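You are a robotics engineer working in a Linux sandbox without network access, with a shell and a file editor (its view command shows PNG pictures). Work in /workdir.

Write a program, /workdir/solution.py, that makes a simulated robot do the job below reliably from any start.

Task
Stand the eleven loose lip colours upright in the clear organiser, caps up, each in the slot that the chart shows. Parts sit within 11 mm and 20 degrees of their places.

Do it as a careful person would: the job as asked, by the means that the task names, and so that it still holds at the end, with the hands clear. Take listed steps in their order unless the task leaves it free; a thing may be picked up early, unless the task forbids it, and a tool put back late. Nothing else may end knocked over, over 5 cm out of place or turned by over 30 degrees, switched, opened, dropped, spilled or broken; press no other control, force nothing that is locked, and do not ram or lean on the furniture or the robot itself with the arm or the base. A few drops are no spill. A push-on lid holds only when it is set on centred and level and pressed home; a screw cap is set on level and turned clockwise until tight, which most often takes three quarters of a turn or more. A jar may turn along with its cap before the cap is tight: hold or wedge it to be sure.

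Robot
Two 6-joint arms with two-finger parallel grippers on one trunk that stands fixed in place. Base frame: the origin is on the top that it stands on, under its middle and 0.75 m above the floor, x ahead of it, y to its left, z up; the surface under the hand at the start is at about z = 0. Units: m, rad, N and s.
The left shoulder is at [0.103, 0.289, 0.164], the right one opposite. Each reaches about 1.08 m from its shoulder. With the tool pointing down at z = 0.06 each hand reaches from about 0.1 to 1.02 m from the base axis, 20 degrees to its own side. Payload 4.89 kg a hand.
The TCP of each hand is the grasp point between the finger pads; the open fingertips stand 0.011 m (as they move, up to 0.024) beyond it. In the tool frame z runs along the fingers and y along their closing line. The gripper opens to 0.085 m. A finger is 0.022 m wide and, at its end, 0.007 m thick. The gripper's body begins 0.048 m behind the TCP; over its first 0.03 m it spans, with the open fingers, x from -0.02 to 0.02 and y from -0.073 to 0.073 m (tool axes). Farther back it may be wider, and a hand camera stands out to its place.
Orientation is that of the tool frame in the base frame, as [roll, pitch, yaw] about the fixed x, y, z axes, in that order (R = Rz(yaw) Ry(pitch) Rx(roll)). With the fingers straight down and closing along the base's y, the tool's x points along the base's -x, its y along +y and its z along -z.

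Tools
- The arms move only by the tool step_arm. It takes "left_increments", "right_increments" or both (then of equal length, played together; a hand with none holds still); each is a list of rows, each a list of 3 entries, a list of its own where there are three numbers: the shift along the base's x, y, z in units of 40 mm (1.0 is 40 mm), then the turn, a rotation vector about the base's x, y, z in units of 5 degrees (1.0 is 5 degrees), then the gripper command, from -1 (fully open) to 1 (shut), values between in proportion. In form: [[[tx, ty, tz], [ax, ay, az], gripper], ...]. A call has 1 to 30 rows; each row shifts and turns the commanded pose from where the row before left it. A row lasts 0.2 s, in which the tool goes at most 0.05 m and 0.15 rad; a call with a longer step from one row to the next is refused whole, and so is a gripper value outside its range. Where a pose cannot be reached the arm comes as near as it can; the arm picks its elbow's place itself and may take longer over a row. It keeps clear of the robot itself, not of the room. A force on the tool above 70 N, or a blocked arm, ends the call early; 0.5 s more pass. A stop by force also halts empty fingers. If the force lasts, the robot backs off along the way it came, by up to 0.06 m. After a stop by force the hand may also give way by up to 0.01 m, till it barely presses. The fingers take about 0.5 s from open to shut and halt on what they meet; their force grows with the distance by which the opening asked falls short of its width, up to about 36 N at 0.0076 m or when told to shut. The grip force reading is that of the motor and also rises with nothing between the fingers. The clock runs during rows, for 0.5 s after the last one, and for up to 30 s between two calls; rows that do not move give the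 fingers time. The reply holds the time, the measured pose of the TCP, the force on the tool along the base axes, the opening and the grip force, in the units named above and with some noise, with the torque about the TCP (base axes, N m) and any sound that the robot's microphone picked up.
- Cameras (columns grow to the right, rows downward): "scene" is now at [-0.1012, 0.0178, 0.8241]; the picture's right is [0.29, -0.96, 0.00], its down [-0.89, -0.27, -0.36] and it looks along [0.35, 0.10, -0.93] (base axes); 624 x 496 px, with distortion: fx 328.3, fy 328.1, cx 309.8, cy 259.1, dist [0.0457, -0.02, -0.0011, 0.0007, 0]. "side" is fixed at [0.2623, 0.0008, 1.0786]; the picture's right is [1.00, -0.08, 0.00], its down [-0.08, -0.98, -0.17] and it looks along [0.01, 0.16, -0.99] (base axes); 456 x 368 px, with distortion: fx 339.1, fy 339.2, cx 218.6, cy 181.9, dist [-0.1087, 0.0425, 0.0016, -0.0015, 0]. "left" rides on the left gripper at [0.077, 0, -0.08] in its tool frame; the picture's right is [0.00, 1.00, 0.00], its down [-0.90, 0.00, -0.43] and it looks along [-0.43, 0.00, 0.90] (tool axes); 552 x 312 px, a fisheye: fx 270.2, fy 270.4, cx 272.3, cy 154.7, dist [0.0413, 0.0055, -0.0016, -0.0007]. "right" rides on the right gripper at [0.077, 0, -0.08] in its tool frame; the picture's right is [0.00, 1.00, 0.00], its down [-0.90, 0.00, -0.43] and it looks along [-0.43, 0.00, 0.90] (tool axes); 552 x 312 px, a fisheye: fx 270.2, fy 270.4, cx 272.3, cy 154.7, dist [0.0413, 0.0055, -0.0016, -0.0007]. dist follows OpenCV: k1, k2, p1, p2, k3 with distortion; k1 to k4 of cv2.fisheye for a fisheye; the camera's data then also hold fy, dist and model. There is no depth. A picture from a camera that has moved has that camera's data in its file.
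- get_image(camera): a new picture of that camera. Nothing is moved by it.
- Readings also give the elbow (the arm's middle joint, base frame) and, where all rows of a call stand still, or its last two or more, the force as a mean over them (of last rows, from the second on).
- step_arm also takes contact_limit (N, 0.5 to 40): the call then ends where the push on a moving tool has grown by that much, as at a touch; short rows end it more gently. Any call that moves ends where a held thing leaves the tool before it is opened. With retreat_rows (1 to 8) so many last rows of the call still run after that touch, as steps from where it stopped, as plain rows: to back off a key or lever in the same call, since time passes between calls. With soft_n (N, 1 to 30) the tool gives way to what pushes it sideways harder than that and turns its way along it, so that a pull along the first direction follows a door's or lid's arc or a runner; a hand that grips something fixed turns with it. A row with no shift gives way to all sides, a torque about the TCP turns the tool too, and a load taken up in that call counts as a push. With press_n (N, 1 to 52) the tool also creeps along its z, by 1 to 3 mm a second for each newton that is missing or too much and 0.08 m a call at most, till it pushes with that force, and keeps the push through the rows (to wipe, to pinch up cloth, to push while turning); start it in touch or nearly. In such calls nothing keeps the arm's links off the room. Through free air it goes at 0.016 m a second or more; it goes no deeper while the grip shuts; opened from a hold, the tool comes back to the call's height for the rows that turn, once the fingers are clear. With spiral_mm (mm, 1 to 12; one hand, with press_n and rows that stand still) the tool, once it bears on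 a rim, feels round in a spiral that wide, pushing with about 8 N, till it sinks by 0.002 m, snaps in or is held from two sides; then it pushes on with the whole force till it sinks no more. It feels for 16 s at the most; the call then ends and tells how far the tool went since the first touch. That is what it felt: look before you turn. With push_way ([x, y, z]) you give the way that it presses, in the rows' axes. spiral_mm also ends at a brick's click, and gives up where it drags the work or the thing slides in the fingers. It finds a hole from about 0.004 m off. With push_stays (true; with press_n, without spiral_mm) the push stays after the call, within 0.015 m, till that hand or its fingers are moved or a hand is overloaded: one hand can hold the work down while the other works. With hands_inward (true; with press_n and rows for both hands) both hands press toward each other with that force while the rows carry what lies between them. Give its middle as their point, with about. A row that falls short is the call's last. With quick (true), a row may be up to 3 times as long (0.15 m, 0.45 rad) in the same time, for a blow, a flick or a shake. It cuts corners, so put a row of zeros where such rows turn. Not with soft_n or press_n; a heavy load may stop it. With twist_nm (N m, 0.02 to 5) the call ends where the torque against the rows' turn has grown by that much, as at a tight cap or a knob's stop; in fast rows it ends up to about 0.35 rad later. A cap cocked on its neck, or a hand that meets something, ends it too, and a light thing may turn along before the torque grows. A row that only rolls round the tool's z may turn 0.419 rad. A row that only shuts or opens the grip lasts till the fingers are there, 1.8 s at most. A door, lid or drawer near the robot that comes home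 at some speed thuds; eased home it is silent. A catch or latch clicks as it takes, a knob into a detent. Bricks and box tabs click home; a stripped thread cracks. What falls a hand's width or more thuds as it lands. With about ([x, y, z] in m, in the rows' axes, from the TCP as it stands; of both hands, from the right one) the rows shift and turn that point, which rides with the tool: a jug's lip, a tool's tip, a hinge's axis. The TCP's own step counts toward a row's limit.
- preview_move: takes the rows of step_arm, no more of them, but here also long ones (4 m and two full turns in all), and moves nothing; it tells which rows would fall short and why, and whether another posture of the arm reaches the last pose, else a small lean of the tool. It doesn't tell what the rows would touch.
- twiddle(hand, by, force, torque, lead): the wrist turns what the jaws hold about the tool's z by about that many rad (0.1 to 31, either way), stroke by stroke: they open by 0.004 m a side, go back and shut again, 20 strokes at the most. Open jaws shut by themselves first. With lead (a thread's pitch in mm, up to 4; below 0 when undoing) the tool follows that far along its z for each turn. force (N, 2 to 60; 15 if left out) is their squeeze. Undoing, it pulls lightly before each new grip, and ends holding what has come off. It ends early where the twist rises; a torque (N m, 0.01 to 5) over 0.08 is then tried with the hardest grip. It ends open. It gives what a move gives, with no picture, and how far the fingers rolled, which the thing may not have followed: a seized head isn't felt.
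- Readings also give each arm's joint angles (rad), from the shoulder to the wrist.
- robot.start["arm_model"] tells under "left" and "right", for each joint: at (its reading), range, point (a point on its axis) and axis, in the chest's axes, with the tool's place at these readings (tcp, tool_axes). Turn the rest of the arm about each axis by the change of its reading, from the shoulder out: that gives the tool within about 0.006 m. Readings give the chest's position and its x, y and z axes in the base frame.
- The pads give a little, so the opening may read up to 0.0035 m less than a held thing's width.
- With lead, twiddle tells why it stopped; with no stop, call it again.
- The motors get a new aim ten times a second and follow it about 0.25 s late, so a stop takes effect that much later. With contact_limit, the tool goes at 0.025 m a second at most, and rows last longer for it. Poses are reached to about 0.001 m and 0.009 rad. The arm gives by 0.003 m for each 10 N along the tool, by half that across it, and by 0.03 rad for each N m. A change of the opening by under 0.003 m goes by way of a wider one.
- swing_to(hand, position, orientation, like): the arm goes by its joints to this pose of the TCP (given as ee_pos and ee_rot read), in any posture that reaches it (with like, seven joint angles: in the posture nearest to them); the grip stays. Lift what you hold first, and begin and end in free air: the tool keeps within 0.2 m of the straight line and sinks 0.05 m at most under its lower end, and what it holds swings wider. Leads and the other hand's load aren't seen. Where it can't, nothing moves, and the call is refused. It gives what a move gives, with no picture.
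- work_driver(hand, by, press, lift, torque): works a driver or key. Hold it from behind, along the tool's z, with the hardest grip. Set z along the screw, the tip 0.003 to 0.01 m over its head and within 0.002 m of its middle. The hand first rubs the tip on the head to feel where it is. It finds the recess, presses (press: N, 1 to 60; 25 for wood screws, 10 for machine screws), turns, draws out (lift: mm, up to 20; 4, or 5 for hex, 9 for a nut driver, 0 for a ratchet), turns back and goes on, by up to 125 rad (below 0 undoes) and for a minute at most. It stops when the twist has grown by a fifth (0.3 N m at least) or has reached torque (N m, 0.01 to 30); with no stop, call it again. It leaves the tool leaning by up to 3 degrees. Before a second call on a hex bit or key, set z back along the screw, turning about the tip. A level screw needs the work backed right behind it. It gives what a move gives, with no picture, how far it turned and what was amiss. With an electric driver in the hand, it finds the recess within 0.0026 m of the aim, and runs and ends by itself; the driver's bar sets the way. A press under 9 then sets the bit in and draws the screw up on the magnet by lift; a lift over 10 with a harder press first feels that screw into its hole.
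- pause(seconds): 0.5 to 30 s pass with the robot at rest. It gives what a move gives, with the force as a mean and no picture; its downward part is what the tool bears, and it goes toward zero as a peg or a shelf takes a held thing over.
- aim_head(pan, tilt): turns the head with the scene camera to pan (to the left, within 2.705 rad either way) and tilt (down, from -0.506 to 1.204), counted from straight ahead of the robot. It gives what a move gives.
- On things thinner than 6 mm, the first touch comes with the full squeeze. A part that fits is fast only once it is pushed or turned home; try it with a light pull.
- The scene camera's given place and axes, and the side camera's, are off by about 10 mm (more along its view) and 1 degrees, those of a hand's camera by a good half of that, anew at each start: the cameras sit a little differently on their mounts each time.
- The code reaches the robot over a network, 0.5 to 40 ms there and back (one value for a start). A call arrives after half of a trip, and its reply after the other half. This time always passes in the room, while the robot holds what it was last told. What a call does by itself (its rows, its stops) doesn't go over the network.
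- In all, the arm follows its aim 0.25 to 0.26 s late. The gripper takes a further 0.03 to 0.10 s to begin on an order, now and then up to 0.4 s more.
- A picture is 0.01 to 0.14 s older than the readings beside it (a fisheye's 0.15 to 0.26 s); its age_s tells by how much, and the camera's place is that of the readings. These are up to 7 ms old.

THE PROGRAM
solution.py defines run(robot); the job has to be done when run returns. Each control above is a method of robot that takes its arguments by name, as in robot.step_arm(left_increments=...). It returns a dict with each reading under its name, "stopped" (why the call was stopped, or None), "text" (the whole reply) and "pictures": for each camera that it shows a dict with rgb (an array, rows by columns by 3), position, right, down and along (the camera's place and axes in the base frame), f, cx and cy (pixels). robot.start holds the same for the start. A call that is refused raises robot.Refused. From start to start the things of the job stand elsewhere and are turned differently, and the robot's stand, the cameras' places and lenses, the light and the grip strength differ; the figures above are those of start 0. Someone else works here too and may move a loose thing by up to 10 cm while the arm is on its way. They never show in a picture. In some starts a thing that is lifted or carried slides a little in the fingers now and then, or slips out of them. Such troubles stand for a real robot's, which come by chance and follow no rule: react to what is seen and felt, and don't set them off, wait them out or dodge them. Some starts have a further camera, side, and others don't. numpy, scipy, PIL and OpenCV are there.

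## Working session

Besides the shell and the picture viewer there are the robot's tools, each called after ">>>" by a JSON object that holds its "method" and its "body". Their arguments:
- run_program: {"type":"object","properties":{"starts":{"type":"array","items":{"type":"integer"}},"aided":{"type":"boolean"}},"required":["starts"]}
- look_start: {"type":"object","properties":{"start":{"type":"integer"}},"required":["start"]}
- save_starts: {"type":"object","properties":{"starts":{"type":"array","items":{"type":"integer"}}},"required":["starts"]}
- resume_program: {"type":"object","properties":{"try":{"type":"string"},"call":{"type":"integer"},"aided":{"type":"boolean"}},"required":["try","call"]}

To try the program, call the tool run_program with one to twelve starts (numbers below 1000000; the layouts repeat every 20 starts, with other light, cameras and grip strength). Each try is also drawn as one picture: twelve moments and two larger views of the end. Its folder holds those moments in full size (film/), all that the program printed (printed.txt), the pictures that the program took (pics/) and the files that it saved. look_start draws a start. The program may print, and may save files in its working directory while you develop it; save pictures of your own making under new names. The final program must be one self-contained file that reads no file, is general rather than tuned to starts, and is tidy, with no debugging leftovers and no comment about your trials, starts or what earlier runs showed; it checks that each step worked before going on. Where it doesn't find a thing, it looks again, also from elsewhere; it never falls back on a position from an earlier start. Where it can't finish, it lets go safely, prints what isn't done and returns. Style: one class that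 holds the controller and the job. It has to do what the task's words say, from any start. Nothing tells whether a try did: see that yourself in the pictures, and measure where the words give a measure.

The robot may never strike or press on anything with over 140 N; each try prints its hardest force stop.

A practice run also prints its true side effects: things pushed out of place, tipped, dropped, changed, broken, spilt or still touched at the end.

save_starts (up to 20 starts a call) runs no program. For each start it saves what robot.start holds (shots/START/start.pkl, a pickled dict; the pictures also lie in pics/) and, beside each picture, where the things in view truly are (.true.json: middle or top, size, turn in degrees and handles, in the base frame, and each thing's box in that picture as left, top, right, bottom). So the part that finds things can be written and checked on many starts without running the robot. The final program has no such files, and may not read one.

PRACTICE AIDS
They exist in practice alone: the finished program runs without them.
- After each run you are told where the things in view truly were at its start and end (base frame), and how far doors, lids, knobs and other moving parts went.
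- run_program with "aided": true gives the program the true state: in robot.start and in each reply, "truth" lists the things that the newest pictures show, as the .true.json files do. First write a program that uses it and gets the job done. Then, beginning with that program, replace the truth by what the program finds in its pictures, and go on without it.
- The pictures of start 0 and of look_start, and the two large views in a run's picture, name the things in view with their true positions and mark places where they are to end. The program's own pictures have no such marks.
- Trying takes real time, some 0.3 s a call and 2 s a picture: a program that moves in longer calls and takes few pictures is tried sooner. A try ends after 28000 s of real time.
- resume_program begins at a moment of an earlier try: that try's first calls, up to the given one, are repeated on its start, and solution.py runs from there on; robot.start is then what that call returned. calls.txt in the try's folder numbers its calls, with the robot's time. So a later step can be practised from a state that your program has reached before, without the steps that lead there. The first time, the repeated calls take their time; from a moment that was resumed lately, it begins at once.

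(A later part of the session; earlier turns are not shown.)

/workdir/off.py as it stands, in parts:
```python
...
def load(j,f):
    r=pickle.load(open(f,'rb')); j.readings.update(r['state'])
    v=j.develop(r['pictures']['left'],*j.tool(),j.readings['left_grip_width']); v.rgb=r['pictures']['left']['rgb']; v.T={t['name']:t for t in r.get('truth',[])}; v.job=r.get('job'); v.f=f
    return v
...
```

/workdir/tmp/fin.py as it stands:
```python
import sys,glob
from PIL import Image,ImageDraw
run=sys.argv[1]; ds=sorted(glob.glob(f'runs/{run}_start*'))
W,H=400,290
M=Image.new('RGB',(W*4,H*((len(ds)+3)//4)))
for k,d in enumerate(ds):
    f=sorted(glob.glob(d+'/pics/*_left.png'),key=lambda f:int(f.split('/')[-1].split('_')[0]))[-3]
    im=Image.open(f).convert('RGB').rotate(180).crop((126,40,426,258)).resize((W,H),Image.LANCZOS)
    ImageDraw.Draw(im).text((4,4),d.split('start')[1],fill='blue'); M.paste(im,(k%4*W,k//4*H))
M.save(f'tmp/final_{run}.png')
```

>>> {"method": "run_program", "body": {"starts": [178,179,181,182,184,185,186,188,190,191,192,193]}}

```text
start 178: the program ran to its end; ended at 704 s after 527 calls; force stops 0; side effects: none; picture: runs/046_start178/film.png
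truly, at the start (base frame, m): slim nude lip gloss middle [0.24, -0.118, 0.007], turned -88.0 degrees; coral lip gloss middle [0.232, -0.21, 0.007], turned -89.0 degrees; spare mauve lip gloss middle [0.237, 0.084, 0.008], turned -99.0 degrees; rose lip gloss middle [0.226, 0.171, 0.007], turned -104.0 degrees; grey lip gloss middle [0.304, 0.038, 0.008], turned -77.0 degrees; lilac lip gloss middle [0.261, -0.247, 0.008], turned -88.0 degrees; black lipstick middle [0.295, -0.024, 0.014], turned -29.0 degrees; blush pink lip gloss middle [0.241, -0.159, 0.009], turned -99.0 degrees; yellow lip gloss middle [0.23, 0.22, 0.011], turned -89.0 degrees; spare cherry lip gloss middle [0.274, -0.074, 0.008], turned -92.0 degrees; red and white lipstick middle [0.406, 0.231, 0.015], turned -122.0 degrees; grey-blue click pen button middle [0.598, 0.326, 0.168], slid to -0.0 (shut 0.0, open 0.005); white and lime pen button middle [0.614, 0.313, 0.166], slid to -0.0 (shut 0.0, open 0.005); brick-red lip gloss wand middle [0.428, -0.18, 0.095], turned -90.0 degrees; pink rosette lip gloss wand middle [0.427, -0.124, 0.102], turned -90.0 degrees; green-capped pen cap middle [0.552, 0.292, 0.123], turned -59.0 degrees
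truly, at the end (base frame, m): slim nude lip gloss middle [0.373, -0.052, 0.05], turned 71.0 degrees; coral lip gloss middle [0.373, -0.079, 0.042], turned 90.0 degrees; spare mauve lip gloss middle [0.376, -0.104, 0.045], turned 132.0 degrees; rose lip gloss middle [0.376, -0.132, 0.043], turned 125.0 degrees; grey lip gloss middle [0.378, -0.157, 0.03], turned 130.0 degrees; lilac lip gloss middle [0.376, -0.181, 0.044], turned 136.0 degrees; black lipstick middle [0.349, -0.053, 0.017], turned -89.0 degrees; blush pink lip gloss middle [0.348, -0.077, 0.033], turned 15.0 degrees; yellow lip gloss middle [0.348, -0.104, 0.032], turned 71.0 degrees; spare cherry lip gloss middle [0.348, -0.157, 0.04], turned 77.0 degrees; red and white lipstick middle [0.351, -0.182, 0.018], turned -172.0 degrees; slim nude lip gloss wand middle [0.373, -0.052, 0.079], turned 71.0 degrees; beige square lip gloss wand middle [0.426, -0.051, 0.103], turned -90.0 degrees; plum lip gloss wand middle [0.426, -0.073, 0.103], turned -90.0 degrees; square dusty pink lip gloss wand middle [0.4, -0.051, 0.079], turned -90.0 degrees; dark teal lip gloss wand middle [0.426, -0.097, 0.103], turned -90.0 degrees
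truly, parts that move: grey-blue click pen button slides from 0 (shut) to 5 (open) mm: -0 at the start, -0 to -0 on the way, -0 at the end; white and lime pen button slides from 0 (shut) to 5 (open) mm: -0 at the start, -0 to -0 on the way, -0 at the end
Trouble: the nude gloss has swung in the fingers
Trouble: the cherry gloss left the fingers
All eleven stand in their slots.

start 179: the program ran to its end; ended at 685 s after 505 calls; force stops 0; side effects: none; picture: runs/046_start179/film.png
truly, at the start (base frame, m): slim nude lip gloss middle [0.25, -0.162, 0.007], turned -96.0 degrees; coral lip gloss middle [0.276, -0.269, 0.007], turned -93.0 degrees; spare mauve lip gloss middle [0.254, 0.026, 0.008], turned -91.0 degrees; rose lip gloss middle [0.226, 0.107, 0.007], turned -78.0 degrees; grey lip gloss middle [0.271, -0.024, 0.008], turned -90.0 degrees; lilac lip gloss middle [0.269, -0.308, 0.008], turned -81.0 degrees; black lipstick middle [0.242, -0.06, 0.014], turned -70.0 degrees; blush pink lip gloss middle [0.228, -0.212, 0.009], turned -87.0 degrees; yellow lip gloss middle [0.237, 0.161, 0.011], turned -100.0 degrees; spare cherry lip gloss middle [0.265, -0.118, 0.008], turned -87.0 degrees; red and white lipstick middle [0.317, 0.186, 0.015], turned 30.0 degrees; white and lime pen button middle [0.614, 0.263, 0.166], slid to -0.0 (shut 0.0, open 0.005); gold pen cap middle [0.618, 0.246, 0.148], turned -59.0 degrees; black gel pen cap middle [0.615, 0.23, 0.138], turned -59.0 degrees; mint pen cap middle [0.566, 0.271, 0.13], turned -59.0 degrees; short black pen cap middle [0.581, 0.275, 0.123], turned -58.0 degrees
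truly, at the end (base frame, m): slim nude lip gloss middle [0.374, -0.099, 0.05], turned 72.0 degrees; coral lip gloss middle [0.374, -0.125, 0.042], turned 91.0 degrees; spare mauve lip gloss middle [0.375, -0.154, 0.045], turned 127.0 degrees; rose lip gloss middle [0.376, -0.179, 0.043], turned 136.0 degrees; grey lip gloss middle [0.376, -0.204, 0.03], turned 125.0 degrees; lilac lip gloss middle [0.375, -0.228, 0.044], turned 135.0 degrees; black lipstick middle [0.349, -0.099, 0.017], turned -120.0 degrees; blush pink lip gloss middle [0.35, -0.125, 0.033], turned 25.0 degrees; yellow lip gloss middle [0.349, -0.152, 0.032], turned 68.0 degrees; spare cherry lip gloss middle [0.349, -0.205, 0.04], turned 75.0 degrees; red and white lipstick middle [0.35, -0.231, 0.018], turned -20.0 degrees; slim nude lip gloss wand middle [0.374, -0.099, 0.079], turned 72.0 degrees; beige square lip gloss wand middle [0.427, -0.1, 0.103], turned -90.0 degrees; plum lip gloss wand middle [0.427, -0.122, 0.103], turned -90.0 degrees; square dusty pink lip gloss wand middle [0.401, -0.101, 0.079], turned -90.0 degrees; dark teal lip gloss wand middle [0.427, -0.147, 0.103], turned -90.0 degrees
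truly, parts that move: white and lime pen button slides from 0 (shut) to 5 (open) mm: -0 at the start, -0 to -0 on the way, -0 at the end
Trouble: the coral gloss has swung in the fingers
All eleven stand in their slots.

start 181: the program ran to its end; ended at 674 s after 497 calls; force stops 0; side effects: none; picture: runs/046_start181/film.png
truly, at the start (base frame, m): slim nude lip gloss middle [0.222, -0.071, 0.007], turned -90.0 degrees; coral lip gloss middle [0.205, -0.154, 0.007], turned -89.0 degrees; spare mauve lip gloss middle [0.219, 0.124, 0.008], turned -85.0 degrees; rose lip gloss middle [0.186, 0.223, 0.007], turned -106.0 degrees; grey lip gloss middle [0.265, 0.084, 0.008], turned -92.0 degrees; lilac lip gloss middle [0.225, -0.202, 0.008], turned -95.0 degrees; black lipstick middle [0.169, 0.028, 0.014], turned 179.0 degrees; blush pink lip gloss middle [0.232, -0.114, 0.009], turned -92.0 degrees; yellow lip gloss middle [0.173, 0.282, 0.011], turned -82.0 degrees; spare cherry lip gloss middle [0.192, -0.027, 0.008], turned -94.0 degrees; red and white lipstick middle [0.296, 0.16, 0.015], turned -29.0 degrees; grey-blue click pen button middle [0.548, 0.376, 0.168], slid to -0.0 (shut 0.0, open 0.005); white and lime pen button middle [0.564, 0.363, 0.166], slid to -0.0 (shut 0.0, open 0.005); mint pen cap middle [0.516, 0.371, 0.13], turned -59.0 degrees; short black pen cap middle [0.531, 0.375, 0.123], turned -58.0 degrees; gold pen cap middle [0.568, 0.346, 0.148], turned -59.0 degrees
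truly, at the end (base frame, m): slim nude lip gloss middle [0.323, -0.002, 0.05], turned 67.0 degrees; coral lip gloss middle [0.326, -0.028, 0.042], turned 89.0 degrees; spare mauve lip gloss middle [0.327, -0.056, 0.045], turned 131.0 degrees; rose lip gloss middle [0.325, -0.08, 0.043], turned 146.0 degrees; grey lip gloss middle [0.327, -0.107, 0.03], turned 131.0 degrees; lilac lip gloss middle [0.327, -0.13, 0.044], turned 138.0 degrees; black lipstick middle [0.3, -0.003, 0.017], turned 129.0 degrees; blush pink lip gloss middle [0.3, -0.026, 0.033], turned 20.0 degrees; yellow lip gloss middle [0.299, -0.054, 0.032], turned 82.0 degrees; spare cherry lip gloss middle [0.301, -0.108, 0.04], turned 75.0 degrees; red and white lipstick middle [0.3, -0.132, 0.018], turned -74.0 degrees; beige square lip gloss wand middle [0.376, -0.001, 0.103], turned -90.0 degrees; plum lip gloss wand middle [0.377, -0.023, 0.103], turned -90.0 degrees; square dusty pink lip gloss wand middle [0.35, -0.002, 0.079], turned -90.0 degrees; dark teal lip gloss wand middle [0.377, -0.048, 0.103], turned -90.0 degrees; square mauve-pink lip gloss wand middle [0.351, -0.027, 0.078], turned -90.0 degrees
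truly, parts that move: grey-blue click pen button slides from 0 (shut) to 5 (open) mm: -0 at the start, -0 to -0 on the way, -0 at the end; white and lime pen button slides from 0 (shut) to 5 (open) mm: -0 at the start, -0 to -0 on the way, -0 at the end
All eleven stand in their slots.

start 182: the program ran to its end; ended at 657 s after 485 calls; force stops 0; side effects: none; picture: runs/046_start182/film.png
truly, at the start (base frame, m): slim nude lip gloss middle [0.262, -0.115, 0.007], turned -87.0 degrees; coral lip gloss middle [0.255, -0.215, 0.007], turned -90.0 degrees; spare mauve lip gloss middle [0.24, 0.082, 0.008], turned -96.0 degrees; rose lip gloss middle [0.228, 0.172, 0.007], turned -92.0 degrees; grey lip gloss middle [0.284, 0.026, 0.008], turned -102.0 degrees; lilac lip gloss middle [0.251, -0.26, 0.008], turned -97.0 degrees; black lipstick middle [0.241, -0.024, 0.014], turned 109.0 degrees; blush pink lip gloss middle [0.272, -0.157, 0.009], turned -97.0 degrees; yellow lip gloss middle [0.222, 0.224, 0.011], turned -92.0 degrees; spare cherry lip gloss middle [0.261, -0.079, 0.008], turned -96.0 degrees; red and white lipstick middle [0.318, 0.208, 0.015], turned 109.0 degrees; grey-blue click pen button middle [0.598, 0.327, 0.168], slid to -0.0 (shut 0.0, open 0.005); white and lime pen button middle [0.614, 0.313, 0.166], slid to -0.0 (shut 0.0, open 0.005); green-capped pen cap middle [0.552, 0.292, 0.123], turned -59.0 degrees; lilac highlighter pen cap middle [0.57, 0.265, 0.123], turned -58.0 degrees; gold pen cap middle [0.618, 0.296, 0.148], turned -59.0 degrees
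truly, at the end (base frame, m): slim nude lip gloss middle [0.374, -0.05, 0.05], turned 71.0 degrees; coral lip gloss middle [0.375, -0.077, 0.042], turned 90.0 degrees; spare mauve lip gloss middle [0.375, -0.102, 0.045], turned 132.0 degrees; rose lip gloss middle [0.376, -0.129, 0.043], turned 136.0 degrees; grey lip gloss middle [0.376, -0.155, 0.03], turned 131.0 degrees; lilac lip gloss middle [0.377, -0.18, 0.044], turned 135.0 degrees; black lipstick middle [0.347, -0.049, 0.017], turned 64.0 degrees; blush pink lip gloss middle [0.351, -0.075, 0.033], turned 25.0 degrees; yellow lip gloss middle [0.349, -0.104, 0.032], turned 86.0 degrees; spare cherry lip gloss middle [0.349, -0.154, 0.04], turned 77.0 degrees; red and white lipstick middle [0.35, -0.182, 0.018], turned 59.0 degrees; slim nude lip gloss wand middle [0.374, -0.05, 0.079], turned 71.0 degrees; beige square lip gloss wand middle [0.426, -0.051, 0.103], turned -90.0 degrees; plum lip gloss wand middle [0.427, -0.073, 0.103], turned -90.0 degrees; square dusty pink lip gloss wand middle [0.4, -0.051, 0.079], turned -90.0 degrees; dark teal lip gloss wand middle [0.427, -0.098, 0.103], turned -90.0 degrees
truly, parts that move: grey-blue click pen button slides from 0 (shut) to 5 (open) mm: -0 at the start, -0 to -0 on the way, -0 at the end; white and lime pen button slides from 0 (shut) to 5 (open) mm: -0 at the start, -0 to -0 on the way, -0 at the end
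All eleven stand in their slots.

start 184: the program ran to its end; ended at 646 s after 481 calls; force stops 0; side effects: none; picture: runs/046_start184/film.png
truly, at the start (base frame, m): slim nude lip gloss middle [0.266, -0.113, 0.007], turned -88.0 degrees; coral lip gloss middle [0.228, -0.204, 0.007], turned -85.0 degrees; spare mauve lip gloss middle [0.234, 0.082, 0.008], turned -108.0 degrees; rose lip gloss middle [0.232, 0.151, 0.007], turned -121.0 degrees; grey lip gloss middle [0.277, 0.031, 0.008], turned -95.0 degrees; lilac lip gloss middle [0.269, -0.256, 0.008], turned -100.0 degrees; black lipstick middle [0.266, -0.014, 0.014], turned -157.0 degrees; blush pink lip gloss middle [0.251, -0.16, 0.009], turned -86.0 degrees; yellow lip gloss middle [0.24, 0.239, 0.011], turned -87.0 degrees; spare cherry lip gloss middle [0.248, -0.064, 0.008], turned -90.0 degrees; red and white lipstick middle [0.35, 0.132, 0.015], turned 19.0 degrees; grey-blue click pen button middle [0.598, 0.327, 0.168], slid to -0.0 (shut 0.0, open 0.005); white and lime pen button middle [0.614, 0.313, 0.166], slid to -0.0 (shut 0.0, open 0.005); gold pen cap middle [0.618, 0.296, 0.148], turned -59.0 degrees; mint pen cap middle [0.566, 0.321, 0.13], turned -59.0 degrees; short black pen cap middle [0.581, 0.325, 0.123], turned -58.0 degrees
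truly, at the end (base frame, m): slim nude lip gloss middle [0.375, -0.049, 0.05], turned 71.0 degrees; coral lip gloss middle [0.374, -0.076, 0.042], turned 91.0 degrees; spare mauve lip gloss middle [0.375, -0.102, 0.045], turned 130.0 degrees; rose lip gloss middle [0.375, -0.129, 0.043], turned 124.0 degrees; grey lip gloss middle [0.374, -0.154, 0.03], turned 125.0 degrees; lilac lip gloss middle [0.376, -0.181, 0.044], turned 135.0 degrees; black lipstick middle [0.349, -0.049, 0.017], turned 138.0 degrees; blush pink lip gloss middle [0.349, -0.075, 0.033], turned 24.0 degrees; yellow lip gloss middle [0.348, -0.103, 0.032], turned 80.0 degrees; spare cherry lip gloss middle [0.349, -0.155, 0.04], turned 77.0 degrees; red and white lipstick middle [0.35, -0.182, 0.018], turned -1.0 degrees; slim nude lip gloss wand middle [0.375, -0.049, 0.079], turned 71.0 degrees; beige square lip gloss wand middle [0.426, -0.051, 0.103], turned -90.0 degrees; plum lip gloss wand middle [0.426, -0.073, 0.103], turned -90.0 degrees; square dusty pink lip gloss wand middle [0.4, -0.051, 0.079], turned -90.0 degrees; dark teal lip gloss wand middle [0.427, -0.097, 0.103], turned -90.0 degrees
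truly, parts that move: grey-blue click pen button slides from 0 (shut) to 5 (open) mm: -0 at the start, -0 to -0 on the way, -0 at the end; white and lime pen button slides from 0 (shut) to 5 (open) mm: -0 at the start, -0 to -0 on the way, -0 at the end
All eleven stand in their slots.

start 185: the program ran to its end; ended at 666 s after 491 calls; force stops 0; side effects: none; picture: runs/046_start185/film.png
truly, at the start (base frame, m): slim nude lip gloss middle [0.274, -0.166, 0.007], turned -107.0 degrees; coral lip gloss middle [0.266, -0.256, 0.007], turned -75.0 degrees; spare mauve lip gloss middle [0.251, 0.034, 0.008], turned -85.0 degrees; rose lip gloss middle [0.246, 0.109, 0.007], turned -112.0 degrees; grey lip gloss middle [0.233, -0.032, 0.008], turned -106.0 degrees; lilac lip gloss middle [0.258, -0.313, 0.008], turned -91.0 degrees; black lipstick middle [0.302, -0.057, 0.014], turned 52.0 degrees; blush pink lip gloss middle [0.28, -0.215, 0.009], turned -89.0 degrees; yellow lip gloss middle [0.216, 0.186, 0.011], turned -83.0 degrees; spare cherry lip gloss middle [0.26, -0.114, 0.008], turned -92.0 degrees; red and white lipstick middle [0.349, 0.171, 0.015], turned -46.0 degrees; brick-red lip gloss wand middle [0.428, -0.23, 0.095], turned -90.0 degrees; pink rosette lip gloss wand middle [0.427, -0.174, 0.102], turned -90.0 degrees; grey-blue click pen button middle [0.598, 0.276, 0.168], slid to -0.0 (shut 0.0, open 0.005); white and lime pen button middle [0.614, 0.263, 0.166], slid to -0.0 (shut 0.0, open 0.005); dark teal lip gloss wand middle [0.427, -0.147, 0.103], turned -90.0 degrees
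truly, at the end (base frame, m): slim nude lip gloss middle [0.375, -0.101, 0.05], turned 71.0 degrees; coral lip gloss middle [0.376, -0.127, 0.042], turned 89.0 degrees; spare mauve lip gloss middle [0.376, -0.153, 0.045], turned 129.0 degrees; rose lip gloss middle [0.376, -0.178, 0.043], turned 133.0 degrees; grey lip gloss middle [0.376, -0.205, 0.03], turned 130.0 degrees; lilac lip gloss middle [0.378, -0.229, 0.044], turned 135.0 degrees; black lipstick middle [0.348, -0.101, 0.017], turned -8.0 degrees; blush pink lip gloss middle [0.35, -0.125, 0.033], turned 25.0 degrees; yellow lip gloss middle [0.349, -0.152, 0.032], turned 68.0 degrees; spare cherry lip gloss middle [0.351, -0.204, 0.04], turned 74.0 degrees; red and white lipstick middle [0.352, -0.231, 0.018], turned -81.0 degrees; slim nude lip gloss wand middle [0.375, -0.101, 0.079], turned 71.0 degrees; beige square lip gloss wand middle [0.427, -0.1, 0.103], turned -90.0 degrees; plum lip gloss wand middle [0.427, -0.122, 0.103], turned -90.0 degrees; square dusty pink lip gloss wand middle [0.401, -0.101, 0.079], turned -90.0 degrees; dark teal lip gloss wand middle [0.427, -0.147, 0.103], turned -90.0 degrees
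truly, parts that move: grey-blue click pen button slides from 0 (shut) to 5 (open) mm: -0 at the start, -0 to -0 on the way, -0 at the end; white and lime pen button slides from 0 (shut) to 5 (open) mm: -0 at the start, -0 to -0 on the way, -0 at the end
All eleven stand in their slots.

start 186: the program ran to its end; ended at 645 s after 483 calls; force stops 0; side effects: none; picture: runs/046_start186/film.png
truly, at the start (base frame, m): slim nude lip gloss middle [0.256, -0.11, 0.007], turned -91.0 degrees; coral lip gloss middle [0.227, -0.2, 0.007], turned -88.0 degrees; spare mauve lip gloss middle [0.255, 0.089, 0.008], turned -94.0 degrees; rose lip gloss middle [0.245, 0.158, 0.007], turned -93.0 degrees; grey lip gloss middle [0.29, 0.026, 0.008], turned -89.0 degrees; lilac lip gloss middle [0.267, -0.248, 0.008], turned -91.0 degrees; black lipstick middle [0.232, -0.021, 0.014], turned -176.0 degrees; blush pink lip gloss middle [0.283, -0.153, 0.009], turned -86.0 degrees; yellow lip gloss middle [0.236, 0.221, 0.011], turned -83.0 degrees; spare cherry lip gloss middle [0.225, -0.071, 0.008], turned -83.0 degrees; red and white lipstick middle [0.418, 0.249, 0.015], turned -104.0 degrees; grey-blue click pen button middle [0.598, 0.327, 0.168], slid to -0.0 (shut 0.0, open 0.005); white and lime pen button middle [0.614, 0.313, 0.166], slid to -0.0 (shut 0.0, open 0.005); gold pen cap middle [0.618, 0.296, 0.148], turned -59.0 degrees; mint pen cap middle [0.566, 0.321, 0.13], turned -59.0 degrees; short black pen cap middle [0.581, 0.325, 0.123], turned -58.0 degrees
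truly, at the end (base frame, m): slim nude lip gloss middle [0.374, -0.05, 0.05], turned 69.0 degrees; coral lip gloss middle [0.374, -0.077, 0.042], turned 91.0 degrees; spare mauve lip gloss middle [0.374, -0.103, 0.045], turned 132.0 degrees; rose lip gloss middle [0.374, -0.128, 0.043], turned 134.0 degrees; grey lip gloss middle [0.374, -0.155, 0.03], turned 123.0 degrees; lilac lip gloss middle [0.376, -0.18, 0.044], turned 136.0 degrees; black lipstick middle [0.349, -0.051, 0.017], turned 134.0 degrees; blush pink lip gloss middle [0.346, -0.077, 0.033], turned 25.0 degrees; yellow lip gloss middle [0.348, -0.102, 0.032], turned 73.0 degrees; spare cherry lip gloss middle [0.35, -0.155, 0.04], turned 76.0 degrees; red and white lipstick middle [0.351, -0.181, 0.018], turned -154.0 degrees; slim nude lip gloss wand middle [0.374, -0.05, 0.079], turned 69.0 degrees; beige square lip gloss wand middle [0.426, -0.051, 0.103], turned -90.0 degrees; plum lip gloss wand middle [0.427, -0.072, 0.103], turned -90.0 degrees; square dusty pink lip gloss wand middle [0.4, -0.051, 0.079], turned -90.0 degrees; dark teal lip gloss wand middle [0.427, -0.097, 0.103], turned -90.0 degrees
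truly, parts that move: grey-blue click pen button slides from 0 (shut) to 5 (open) mm: -0 at the start, -0 to -0 on the way, -0 at the end; white and lime pen button slides from 0 (shut) to 5 (open) mm: -0 at the start, -0 to -0 on the way, -0 at the end
All eleven stand in their slots.

start 188: the program ran to its end; ended at 659 s after 486 calls; force stops 0; side effects: none; picture: runs/046_start188/film.png
truly, at the start (base frame, m): slim nude lip gloss middle [0.272, -0.161, 0.007], turned -91.0 degrees; coral lip gloss middle [0.241, -0.263, 0.007], turned -92.0 degrees; spare mauve lip gloss middle [0.233, 0.036, 0.008], turned -94.0 degrees; rose lip gloss middle [0.243, 0.123, 0.007], turned -97.0 degrees; grey lip gloss middle [0.286, -0.01, 0.008], turned -84.0 degrees; lilac lip gloss middle [0.234, -0.325, 0.008], turned -117.0 degrees; black lipstick middle [0.239, -0.058, 0.014], turned 164.0 degrees; blush pink lip gloss middle [0.261, -0.215, 0.009], turned -102.0 degrees; yellow lip gloss middle [0.22, 0.166, 0.011], turned -92.0 degrees; spare cherry lip gloss middle [0.263, -0.119, 0.008], turned -102.0 degrees; red and white lipstick middle [0.343, 0.064, 0.015], turned 40.0 degrees; grey-blue click pen button middle [0.598, 0.277, 0.168], slid to -0.0 (shut 0.0, open 0.005); white and lime pen button middle [0.614, 0.263, 0.166], slid to -0.0 (shut 0.0, open 0.005); lilac highlighter pen cap middle [0.57, 0.215, 0.123], turned -58.0 degrees; green-capped pen cap middle [0.552, 0.242, 0.123], turned -59.0 degrees; grey-capped pen cap middle [0.556, 0.226, 0.119], turned -59.0 degrees
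truly, at the end (base frame, m): slim nude lip gloss middle [0.374, -0.101, 0.05], turned 67.0 degrees; coral lip gloss middle [0.374, -0.125, 0.042], turned 88.0 degrees; spare mauve lip gloss middle [0.375, -0.153, 0.045], turned 121.0 degrees; rose lip gloss middle [0.375, -0.179, 0.043], turned 135.0 degrees; grey lip gloss middle [0.376, -0.204, 0.03], turned 125.0 degrees; lilac lip gloss middle [0.376, -0.23, 0.044], turned 135.0 degrees; black lipstick middle [0.348, -0.098, 0.017], turned 113.0 degrees; blush pink lip gloss middle [0.35, -0.125, 0.033], turned 24.0 degrees; yellow lip gloss middle [0.349, -0.153, 0.032], turned 71.0 degrees; spare cherry lip gloss middle [0.349, -0.204, 0.04], turned 77.0 degrees; red and white lipstick middle [0.349, -0.231, 0.018], turned 34.0 degrees; slim nude lip gloss wand middle [0.374, -0.101, 0.079], turned 67.0 degrees; beige square lip gloss wand middle [0.427, -0.1, 0.103], turned -90.0 degrees; plum lip gloss wand middle [0.427, -0.122, 0.103], turned -90.0 degrees; square dusty pink lip gloss wand middle [0.401, -0.101, 0.079], turned -90.0 degrees; dark teal lip gloss wand middle [0.427, -0.147, 0.103], turned -90.0 degrees
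truly, parts that move: grey-blue click pen button slides from 0 (shut) to 5 (open) mm: -0 at the start, -0 to -0 on the way, -0 at the end; white and lime pen button slides from 0 (shut) to 5 (open) mm: -0 at the start, -0 to -0 on the way, -0 at the end
All eleven stand in their slots.

start 190: the program ran to its end; ended at 725 s after 533 calls; force stops 0; side effects: none; picture: runs/046_start190/film.png
truly, at the start (base frame, m): slim nude lip gloss middle [0.252, -0.116, 0.007], turned -93.0 degrees; coral lip gloss middle [0.241, -0.199, 0.007], turned -92.0 degrees; spare mauve lip gloss middle [0.23, 0.071, 0.008], turned -98.0 degrees; rose lip gloss middle [0.229, 0.171, 0.007], turned -96.0 degrees; grey lip gloss middle [0.23, 0.014, 0.008], turned -97.0 degrees; lilac lip gloss middle [0.253, -0.26, 0.008], turned -88.0 degrees; black lipstick middle [0.296, 0.004, 0.014], turned -28.0 degrees; blush pink lip gloss middle [0.239, -0.154, 0.009], turned -84.0 degrees; yellow lip gloss middle [0.224, 0.228, 0.011], turned -74.0 degrees; spare cherry lip gloss middle [0.283, -0.072, 0.008], turned -91.0 degrees; red and white lipstick middle [0.408, 0.259, 0.015], turned -170.0 degrees; dark teal lip gloss wand middle [0.427, -0.097, 0.103], turned -90.0 degrees; pink rosette lip gloss wand middle [0.427, -0.124, 0.102], turned -90.0 degrees; plum lip gloss wand middle [0.427, -0.072, 0.103], turned -90.0 degrees; beige square lip gloss wand middle [0.427, -0.05, 0.103], turned -90.0 degrees; brick-red lip gloss wand middle [0.428, -0.18, 0.095], turned -90.0 degrees
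truly, at the end (base frame, m): slim nude lip gloss middle [0.374, -0.051, 0.05], turned 69.0 degrees; coral lip gloss middle [0.374, -0.077, 0.042], turned 92.0 degrees; spare mauve lip gloss middle [0.374, -0.102, 0.045], turned 129.0 degrees; rose lip gloss middle [0.375, -0.13, 0.043], turned 137.0 degrees; grey lip gloss middle [0.376, -0.156, 0.03], turned 125.0 degrees; lilac lip gloss middle [0.376, -0.179, 0.044], turned 136.0 degrees; black lipstick middle [0.348, -0.05, 0.017], turned -93.0 degrees; blush pink lip gloss middle [0.349, -0.075, 0.033], turned 24.0 degrees; yellow lip gloss middle [0.349, -0.102, 0.032], turned 71.0 degrees; spare cherry lip gloss middle [0.35, -0.155, 0.04], turned 74.0 degrees; red and white lipstick middle [0.35, -0.181, 0.018], turned 139.0 degrees; slim nude lip gloss wand middle [0.374, -0.051, 0.079], turned 69.0 degrees; beige square lip gloss wand middle [0.427, -0.05, 0.103], turned -90.0 degrees; plum lip gloss wand middle [0.427, -0.072, 0.103], turned -90.0 degrees; square dusty pink lip gloss wand middle [0.401, -0.051, 0.079], turned -90.0 degrees; dark teal lip gloss wand middle [0.427, -0.097, 0.103], turned -90.0 degrees
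Trouble: the pale pink gloss left the fingers
Trouble: the black lipstick has slid in the fingers
All eleven stand in their slots.

start 191: the program ran to its end; ended at 1033 s after 814 calls; force stops 0; side effects: none; picture: runs/046_start191/film.png
truly, at the start (base frame, m): slim nude lip gloss middle [0.186, -0.079, 0.007], turned -88.0 degrees; coral lip gloss middle [0.218, -0.169, 0.007], turned -98.0 degrees; spare mauve lip gloss middle [0.182, 0.13, 0.008], turned -98.0 degrees; rose lip gloss middle [0.195, 0.217, 0.007], turned -96.0 degrees; grey lip gloss middle [0.256, 0.065, 0.008], turned -90.0 degrees; lilac lip gloss middle [0.223, -0.214, 0.008], turned -90.0 degrees; black lipstick middle [0.166, 0.028, 0.014], turned 3.0 degrees; blush pink lip gloss middle [0.225, -0.12, 0.009], turned -88.0 degrees; yellow lip gloss middle [0.177, 0.267, 0.011], turned -82.0 degrees; spare cherry lip gloss middle [0.189, -0.024, 0.008], turned -97.0 degrees; red and white lipstick middle [0.253, 0.268, 0.015], turned 156.0 degrees; lamp head middle [0.5, 0.67, 0.153], turned to -0.1 degrees (shut -15.0, open 50.0); white charger plug middle [0.523, 0.544, 0.087], turned -131.0 degrees; canister lid middle [0.444, 0.668, 0.108], turned -30.0 degrees; beige square lip gloss wand middle [0.377, 0.0, 0.103], turned -90.0 degrees; plum lip gloss wand middle [0.377, -0.022, 0.103], turned -90.0 degrees
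truly, at the end (base frame, m): slim nude lip gloss middle [0.322, 0.001, 0.05], turned 67.0 degrees; coral lip gloss middle [0.325, -0.027, 0.042], turned 89.0 degrees; spare mauve lip gloss middle [0.325, -0.053, 0.045], turned 131.0 degrees; rose lip gloss middle [0.326, -0.079, 0.043], turned 136.0 degrees; grey lip gloss middle [0.327, -0.105, 0.03], turned 131.0 degrees; lilac lip gloss middle [0.324, -0.129, 0.044], turned 136.0 degrees; black lipstick middle [0.299, -0.001, 0.017], turned -82.0 degrees; blush pink lip gloss middle [0.3, -0.025, 0.033], turned 26.0 degrees; yellow lip gloss middle [0.299, -0.054, 0.032], turned 82.0 degrees; spare cherry lip gloss middle [0.299, -0.106, 0.04], turned 77.0 degrees; red and white lipstick middle [0.3, -0.131, 0.018], turned 65.0 degrees; slim nude lip gloss wand middle [0.322, 0.001, 0.079], turned 67.0 degrees; beige square lip gloss wand middle [0.376, -0.001, 0.103], turned -90.0 degrees; plum lip gloss wand middle [0.376, -0.023, 0.103], turned -90.0 degrees; square dusty pink lip gloss wand middle [0.35, -0.002, 0.079], turned -90.0 degrees; dark teal lip gloss wand middle [0.377, -0.048, 0.103], turned -90.0 degrees
truly, parts that move: lamp head turns from -15 (shut) to 50 (open) degrees: -0.1 at the start, -0.1 to -0.1 on the way, -0.1 at the end; grey-blue click pen button slides from 0 (shut) to 5 (open) mm: -0 at the start, -0 to -0 on the way, -0 at the end
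Trouble: the black lipstick has slid in the fingers
Trouble: the coral gloss cannot be got ready
Trouble: the coral gloss cannot be got ready
Trouble: the black lipstick left the fingers
Trouble: the cherry gloss left the fingers
All eleven stand in their slots.

start 192: the program ran to its end; ended at 660 s after 484 calls; force stops 0; side effects: none; picture: runs/046_start192/film.png
truly, at the start (base frame, m): slim nude lip gloss middle [0.269, -0.112, 0.007], turned -90.0 degrees; coral lip gloss middle [0.24, -0.209, 0.007], turned -94.0 degrees; spare mauve lip gloss middle [0.254, 0.072, 0.008], turned -92.0 degrees; rose lip gloss middle [0.242, 0.154, 0.007], turned -99.0 degrees; grey lip gloss middle [0.285, 0.024, 0.008], turned -100.0 degrees; lilac lip gloss middle [0.238, -0.252, 0.008], turned -78.0 degrees; black lipstick middle [0.281, -0.024, 0.014], turned -29.0 degrees; blush pink lip gloss middle [0.245, -0.148, 0.009], turned -90.0 degrees; yellow lip gloss middle [0.222, 0.224, 0.011], turned -76.0 degrees; spare cherry lip gloss middle [0.255, -0.071, 0.008], turned -85.0 degrees; red and white lipstick middle [0.315, 0.201, 0.015], turned 179.0 degrees; grey-blue click pen button middle [0.598, 0.327, 0.168], slid to -0.0 (shut 0.0, open 0.005); white and lime pen button middle [0.614, 0.313, 0.166], slid to -0.0 (shut 0.0, open 0.005); gold pen cap middle [0.618, 0.296, 0.148], turned -59.0 degrees; lilac highlighter pen cap middle [0.57, 0.265, 0.123], turned -58.0 degrees; black gel pen cap middle [0.615, 0.28, 0.138], turned -59.0 degrees
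truly, at the end (base frame, m): slim nude lip gloss middle [0.374, -0.051, 0.05], turned 65.0 degrees; coral lip gloss middle [0.373, -0.078, 0.042], turned 92.0 degrees; spare mauve lip gloss middle [0.375, -0.103, 0.045], turned 132.0 degrees; rose lip gloss middle [0.374, -0.128, 0.043], turned 136.0 degrees; grey lip gloss middle [0.375, -0.154, 0.03], turned 130.0 degrees; lilac lip gloss middle [0.377, -0.181, 0.044], turned 135.0 degrees; black lipstick middle [0.347, -0.051, 0.017], turned -94.0 degrees; blush pink lip gloss middle [0.35, -0.075, 0.033], turned 22.0 degrees; yellow lip gloss middle [0.349, -0.103, 0.032], turned 76.0 degrees; spare cherry lip gloss middle [0.35, -0.156, 0.04], turned 78.0 degrees; red and white lipstick middle [0.351, -0.18, 0.018], turned 129.0 degrees; slim nude lip gloss wand middle [0.374, -0.051, 0.079], turned 65.0 degrees; beige square lip gloss wand middle [0.426, -0.051, 0.103], turned -90.0 degrees; plum lip gloss wand middle [0.427, -0.072, 0.103], turned -90.0 degrees; square dusty pink lip gloss wand middle [0.401, -0.051, 0.079], turned -90.0 degrees; dark teal lip gloss wand middle [0.427, -0.097, 0.103], turned -90.0 degrees
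truly, parts that move: grey-blue click pen button slides from 0 (shut) to 5 (open) mm: -0 at the start, -0 to -0 on the way, -0 at the end; white and lime pen button slides from 0 (shut) to 5 (open) mm: -0 at the start, -0 to -0 on the way, -0 at the end
All eleven stand in their slots.

start 193: the program ran to its end; ended at 662 s after 489 calls; force stops 0; side effects: none; picture: runs/046_start193/film.png
truly, at the start (base frame, m): slim nude lip gloss middle [0.245, -0.166, 0.007], turned -90.0 degrees; coral lip gloss middle [0.248, -0.249, 0.007], turned -93.0 degrees; spare mauve lip gloss middle [0.231, 0.041, 0.008], turned -80.0 degrees; rose lip gloss middle [0.252, 0.103, 0.007], turned -100.0 degrees; grey lip gloss middle [0.245, -0.024, 0.008], turned -104.0 degrees; lilac lip gloss middle [0.231, -0.31, 0.008], turned -93.0 degrees; black lipstick middle [0.311, -0.05, 0.014], turned -167.0 degrees; blush pink lip gloss middle [0.23, -0.207, 0.009], turned -98.0 degrees; yellow lip gloss middle [0.237, 0.161, 0.011], turned -91.0 degrees; spare cherry lip gloss middle [0.239, -0.114, 0.008], turned -111.0 degrees; red and white lipstick middle [0.399, 0.129, 0.015], turned -137.0 degrees; grey-blue click pen button middle [0.598, 0.276, 0.168], slid to -0.0 (shut 0.0, open 0.005); white and lime pen button middle [0.614, 0.263, 0.166], slid to -0.0 (shut 0.0, open 0.005); gold pen cap middle [0.618, 0.246, 0.148], turned -59.0 degrees; green-capped pen cap middle [0.552, 0.242, 0.123], turned -59.0 degrees; lilac highlighter pen cap middle [0.57, 0.215, 0.123], turned -58.0 degrees
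truly, at the end (base frame, m): slim nude lip gloss middle [0.374, -0.1, 0.05], turned 66.0 degrees; coral lip gloss middle [0.374, -0.126, 0.042], turned 90.0 degrees; spare mauve lip gloss middle [0.375, -0.152, 0.045], turned 132.0 degrees; rose lip gloss middle [0.374, -0.178, 0.043], turned 136.0 degrees; grey lip gloss middle [0.375, -0.204, 0.03], turned 129.0 degrees; lilac lip gloss middle [0.377, -0.23, 0.044], turned 135.0 degrees; black lipstick middle [0.348, -0.1, 0.017], turned 128.0 degrees; blush pink lip gloss middle [0.349, -0.126, 0.033], turned 26.0 degrees; yellow lip gloss middle [0.348, -0.153, 0.032], turned 68.0 degrees; spare cherry lip gloss middle [0.348, -0.206, 0.04], turned 76.0 degrees; red and white lipstick middle [0.349, -0.231, 0.018], turned -156.0 degrees; slim nude lip gloss wand middle [0.374, -0.1, 0.079], turned 66.0 degrees; beige square lip gloss wand middle [0.426, -0.101, 0.103], turned -90.0 degrees; plum lip gloss wand middle [0.427, -0.122, 0.103], turned -90.0 degrees; square dusty pink lip gloss wand middle [0.4, -0.101, 0.079], turned -90.0 degrees; dark teal lip gloss wand middle [0.427, -0.147, 0.103], turned -90.0 degrees
truly, parts that move: grey-blue click pen button slides from 0 (shut) to 5 (open) mm: -0 at the start, -0 to -0 on the way, -0 at the end; white and lime pen button slides from 0 (shut) to 5 (open) mm: -0 at the start, -0 to -0 on the way, -0 at the end
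All eleven stand in their slots.
```

```bash
cd /workdir && python tmp/fin.py 046; python - <<'EOF'
import json,glob
ab={'step_arm':'s','pause':'p','get_image':'I','preview_move':'v'}
x=[l.split() for l in open('runs/046_start191/calls.txt')]
s=''.join(ab.get(l[3],'?') for l in x)
for i in range(0,len(s),100): print(' ',i+1,s[i:i+100])
fs=sorted(glob.glob('runs/046_start191/pics/*left.json'))
print(len(fs))
for f in fs[20:75]:
    j=json.load(open(f)); print(f.split('/')[-1][:3],[round(v,2) for v in j['position']],[round(v,1) for v in j['along']],end=' | ')
EOF
```

```text
  1 sssspIspIspIvspIvspIvspIvspIvspIvspIvspIsvspIvspIvssssvspIsssssssssssspIvspIvssssvsssssvsspIvssssvsp
  101 IsssssssssssspIvspIvsssssvsssssvsspIvssssvspIssssssssspIvvspIvvvsspIvvssssvvspIvsssssvspIvssssvsssss
  201 vspIvsssssvsssssvspIvssssvsssssvspIvsssssvsssssvspIvssssvsssssvspIvsssssvsssssvspIvssssvsssssvspIvss
  301 sssvsssssvspIvssssvsssssvspIvsssssvsssssvspIvssssvsssssvspIvsssssvsssssvspIvssssvsssssvspIvsssssvsss
  401 ssvspIvssssvsssssvspIvsssssvsssssvsspIvssssvssvspIvspIvssssvsssssvsspIvssssvspIssssssssspIvspIvssssv
  501 sssssvsspIvssssvspIsssssssspIvspIvssssvsssssvsspIvssssvspIssssssssspIvspIvssssvsssssvsspIvssssvspIss
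  601 sssssssspIvspIvssssvsssssvsspIvssssvspIssssssssspIvspIvssssvsssssvsspIvssssvspIsssssssssspIvspIvssss
  701 vsssssvsspIvssssvspIsssssssssspIvspIvssssvsssvspIvspIvssssvsssssvsspIvssssvspIsssssssspIvspIvspIvspI
  801 vspIvspIvspIvs
84
160 [0.33, 0.21, 0.18] [-0.1, -0.3, -0.9] | 170 [0.2, 0.09, 0.11] [0.4, -0.9, -0.3] | 182 [0.23, 0.12, 0.12] [0.4, -0.9, -0.3] | 187 [0.14, -0.14, 0.12] [0.2, 0.9, -0.3] | 195 [0.26, 0.17, 0.12] [-0.5, -0.8, -0.3] | 207 [0.24, 0.12, 0.11] [0.2, -0.9, -0.3] | 218 [0.14, -0.16, 0.19] [0.4, -0.1, -0.9] | 235 [0.35, 0.14, 0.19] [-0.0, -0.4, -0.9] | 252 [0.3, 0.22, 0.19] [-0.3, -0.3, -0.9] | 268 [0.35, 0.14, 0.19] [0.0, -0.4, -0.9] | 285 [0.3, 0.22, 0.19] [-0.2, -0.4, -0.9] | 301 [0.36, 0.15, 0.19] [0.0, -0.4, -0.9] | 317 [0.3, 0.22, 0.19] [-0.2, -0.4, -0.9] | 333 [0.36, 0.15, 0.19] [-0.0, -0.4, -0.9] | 350 [0.3, 0.22, 0.19] [-0.3, -0.3, -0.9] | 366 [0.36, 0.14, 0.19] [-0.0, -0.4, -0.9] | 382 [0.3, 0.22, 0.19] [-0.2, -0.4, -0.9] | 398 [0.36, 0.14, 0.19] [-0.0, -0.4, -0.9] | 415 [0.3, 0.22, 0.19] [-0.2, -0.3, -0.9] | 430 [0.36, 0.14, 0.19] [0.0, -0.4, -0.9] | 447 [0.3, 0.22, 0.19] [-0.2, -0.4, -0.9] | 463 [0.35, 0.15, 0.19] [0.0, -0.4, -0.9] | 481 [0.33, 0.21, 0.18] [-0.1, -0.3, -0.9] | 493 [0.28, 0.12, 0.27] [0.2, -0.0, -1.0] | 497 [0.32, 0.28, 0.16] [-0.1, -0.7, -0.7] | 514 [0.33, 0.2, 0.18] [-0.1, -0.3, -0.9] | 523 [0.24, 0.13, 0.11] [0.2, -0.9, -0.3] | 535 [0.27, 0.16, 0.11] [0.2, -0.9, -0.3] | 539 [0.3, 0.23, 0.19] [-0.3, -0.4, -0.9] | 555 [0.33, 0.2, 0.18] [-0.1, -0.3, -0.9] | 565 [0.2, -0.03, 0.17] [0.9, -0.0, -0.3] | 575 [0.16, -0.03, 0.15] [0.9, 0.0, -0.3] | 579 [0.11, 0.13, 0.19] [0.4, -0.1, -0.9] | 596 [0.33, 0.2, 0.18] [-0.1, -0.3, -0.9] | 605 [0.23, -0.13, 0.2] [0.7, 0.6, -0.3] | 617 [0.2, -0.16, 0.15] [0.7, 0.6, -0.3] | 621 [0.19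, 0.22, 0.2] [0.1, -0.0, -1.0] | 637 [0.33, 0.2, 0.18] [-0.1, -0.3, -0.9] | 647 [0.19, -0.17, 0.15] [0.7, 0.7, -0.3] | 659 [0.21, -0.2, 0.14] [0.7, 0.7, -0.3] | 663 [0.17, 0.06, 0.19] [0.4, 0.0, -0.9] | 680 [0.33, 0.2, 0.18] [-0.1, -0.3, -0.9] | 689 [0.18, -0.19, 0.15] [0.7, 0.6, -0.3] | 700 [0.2, -0.21, 0.14] [0.7, 0.6, -0.3] | 704 [0.11, -0.09, 0.19] [0.4, 0.0, -0.9] | 721 [0.33, 0.21, 0.18] [-0.1, -0.3, -0.9] | 730 [0.2, 0.08, 0.17] [0.9, -0.3, -0.3] | 743 [0.17, 0.05, 0.17] [0.9, -0.3, -0.3] | 747 [0.15, -0.22, 0.19] [0.4, 0.0, -0.9] | 763 [0.33, 0.2, 0.18] [-0.1, -0.3, -0.9] | 772 [0.23, -0.26, 0.15] [0.7, 0.7, -0.3] | 785 [0.21, -0.25, 0.14] [0.7, 0.7, -0.3] | 789 [0.12, -0.01, 0.19] [0.4, -0.0, -0.9] | 802 [0.21, 0.03, 0.27] [0.2, 0.0, -1.0] | 806 [0.13, 0.0, 0.19] [0.4, -0.1, -0.9] | 
```

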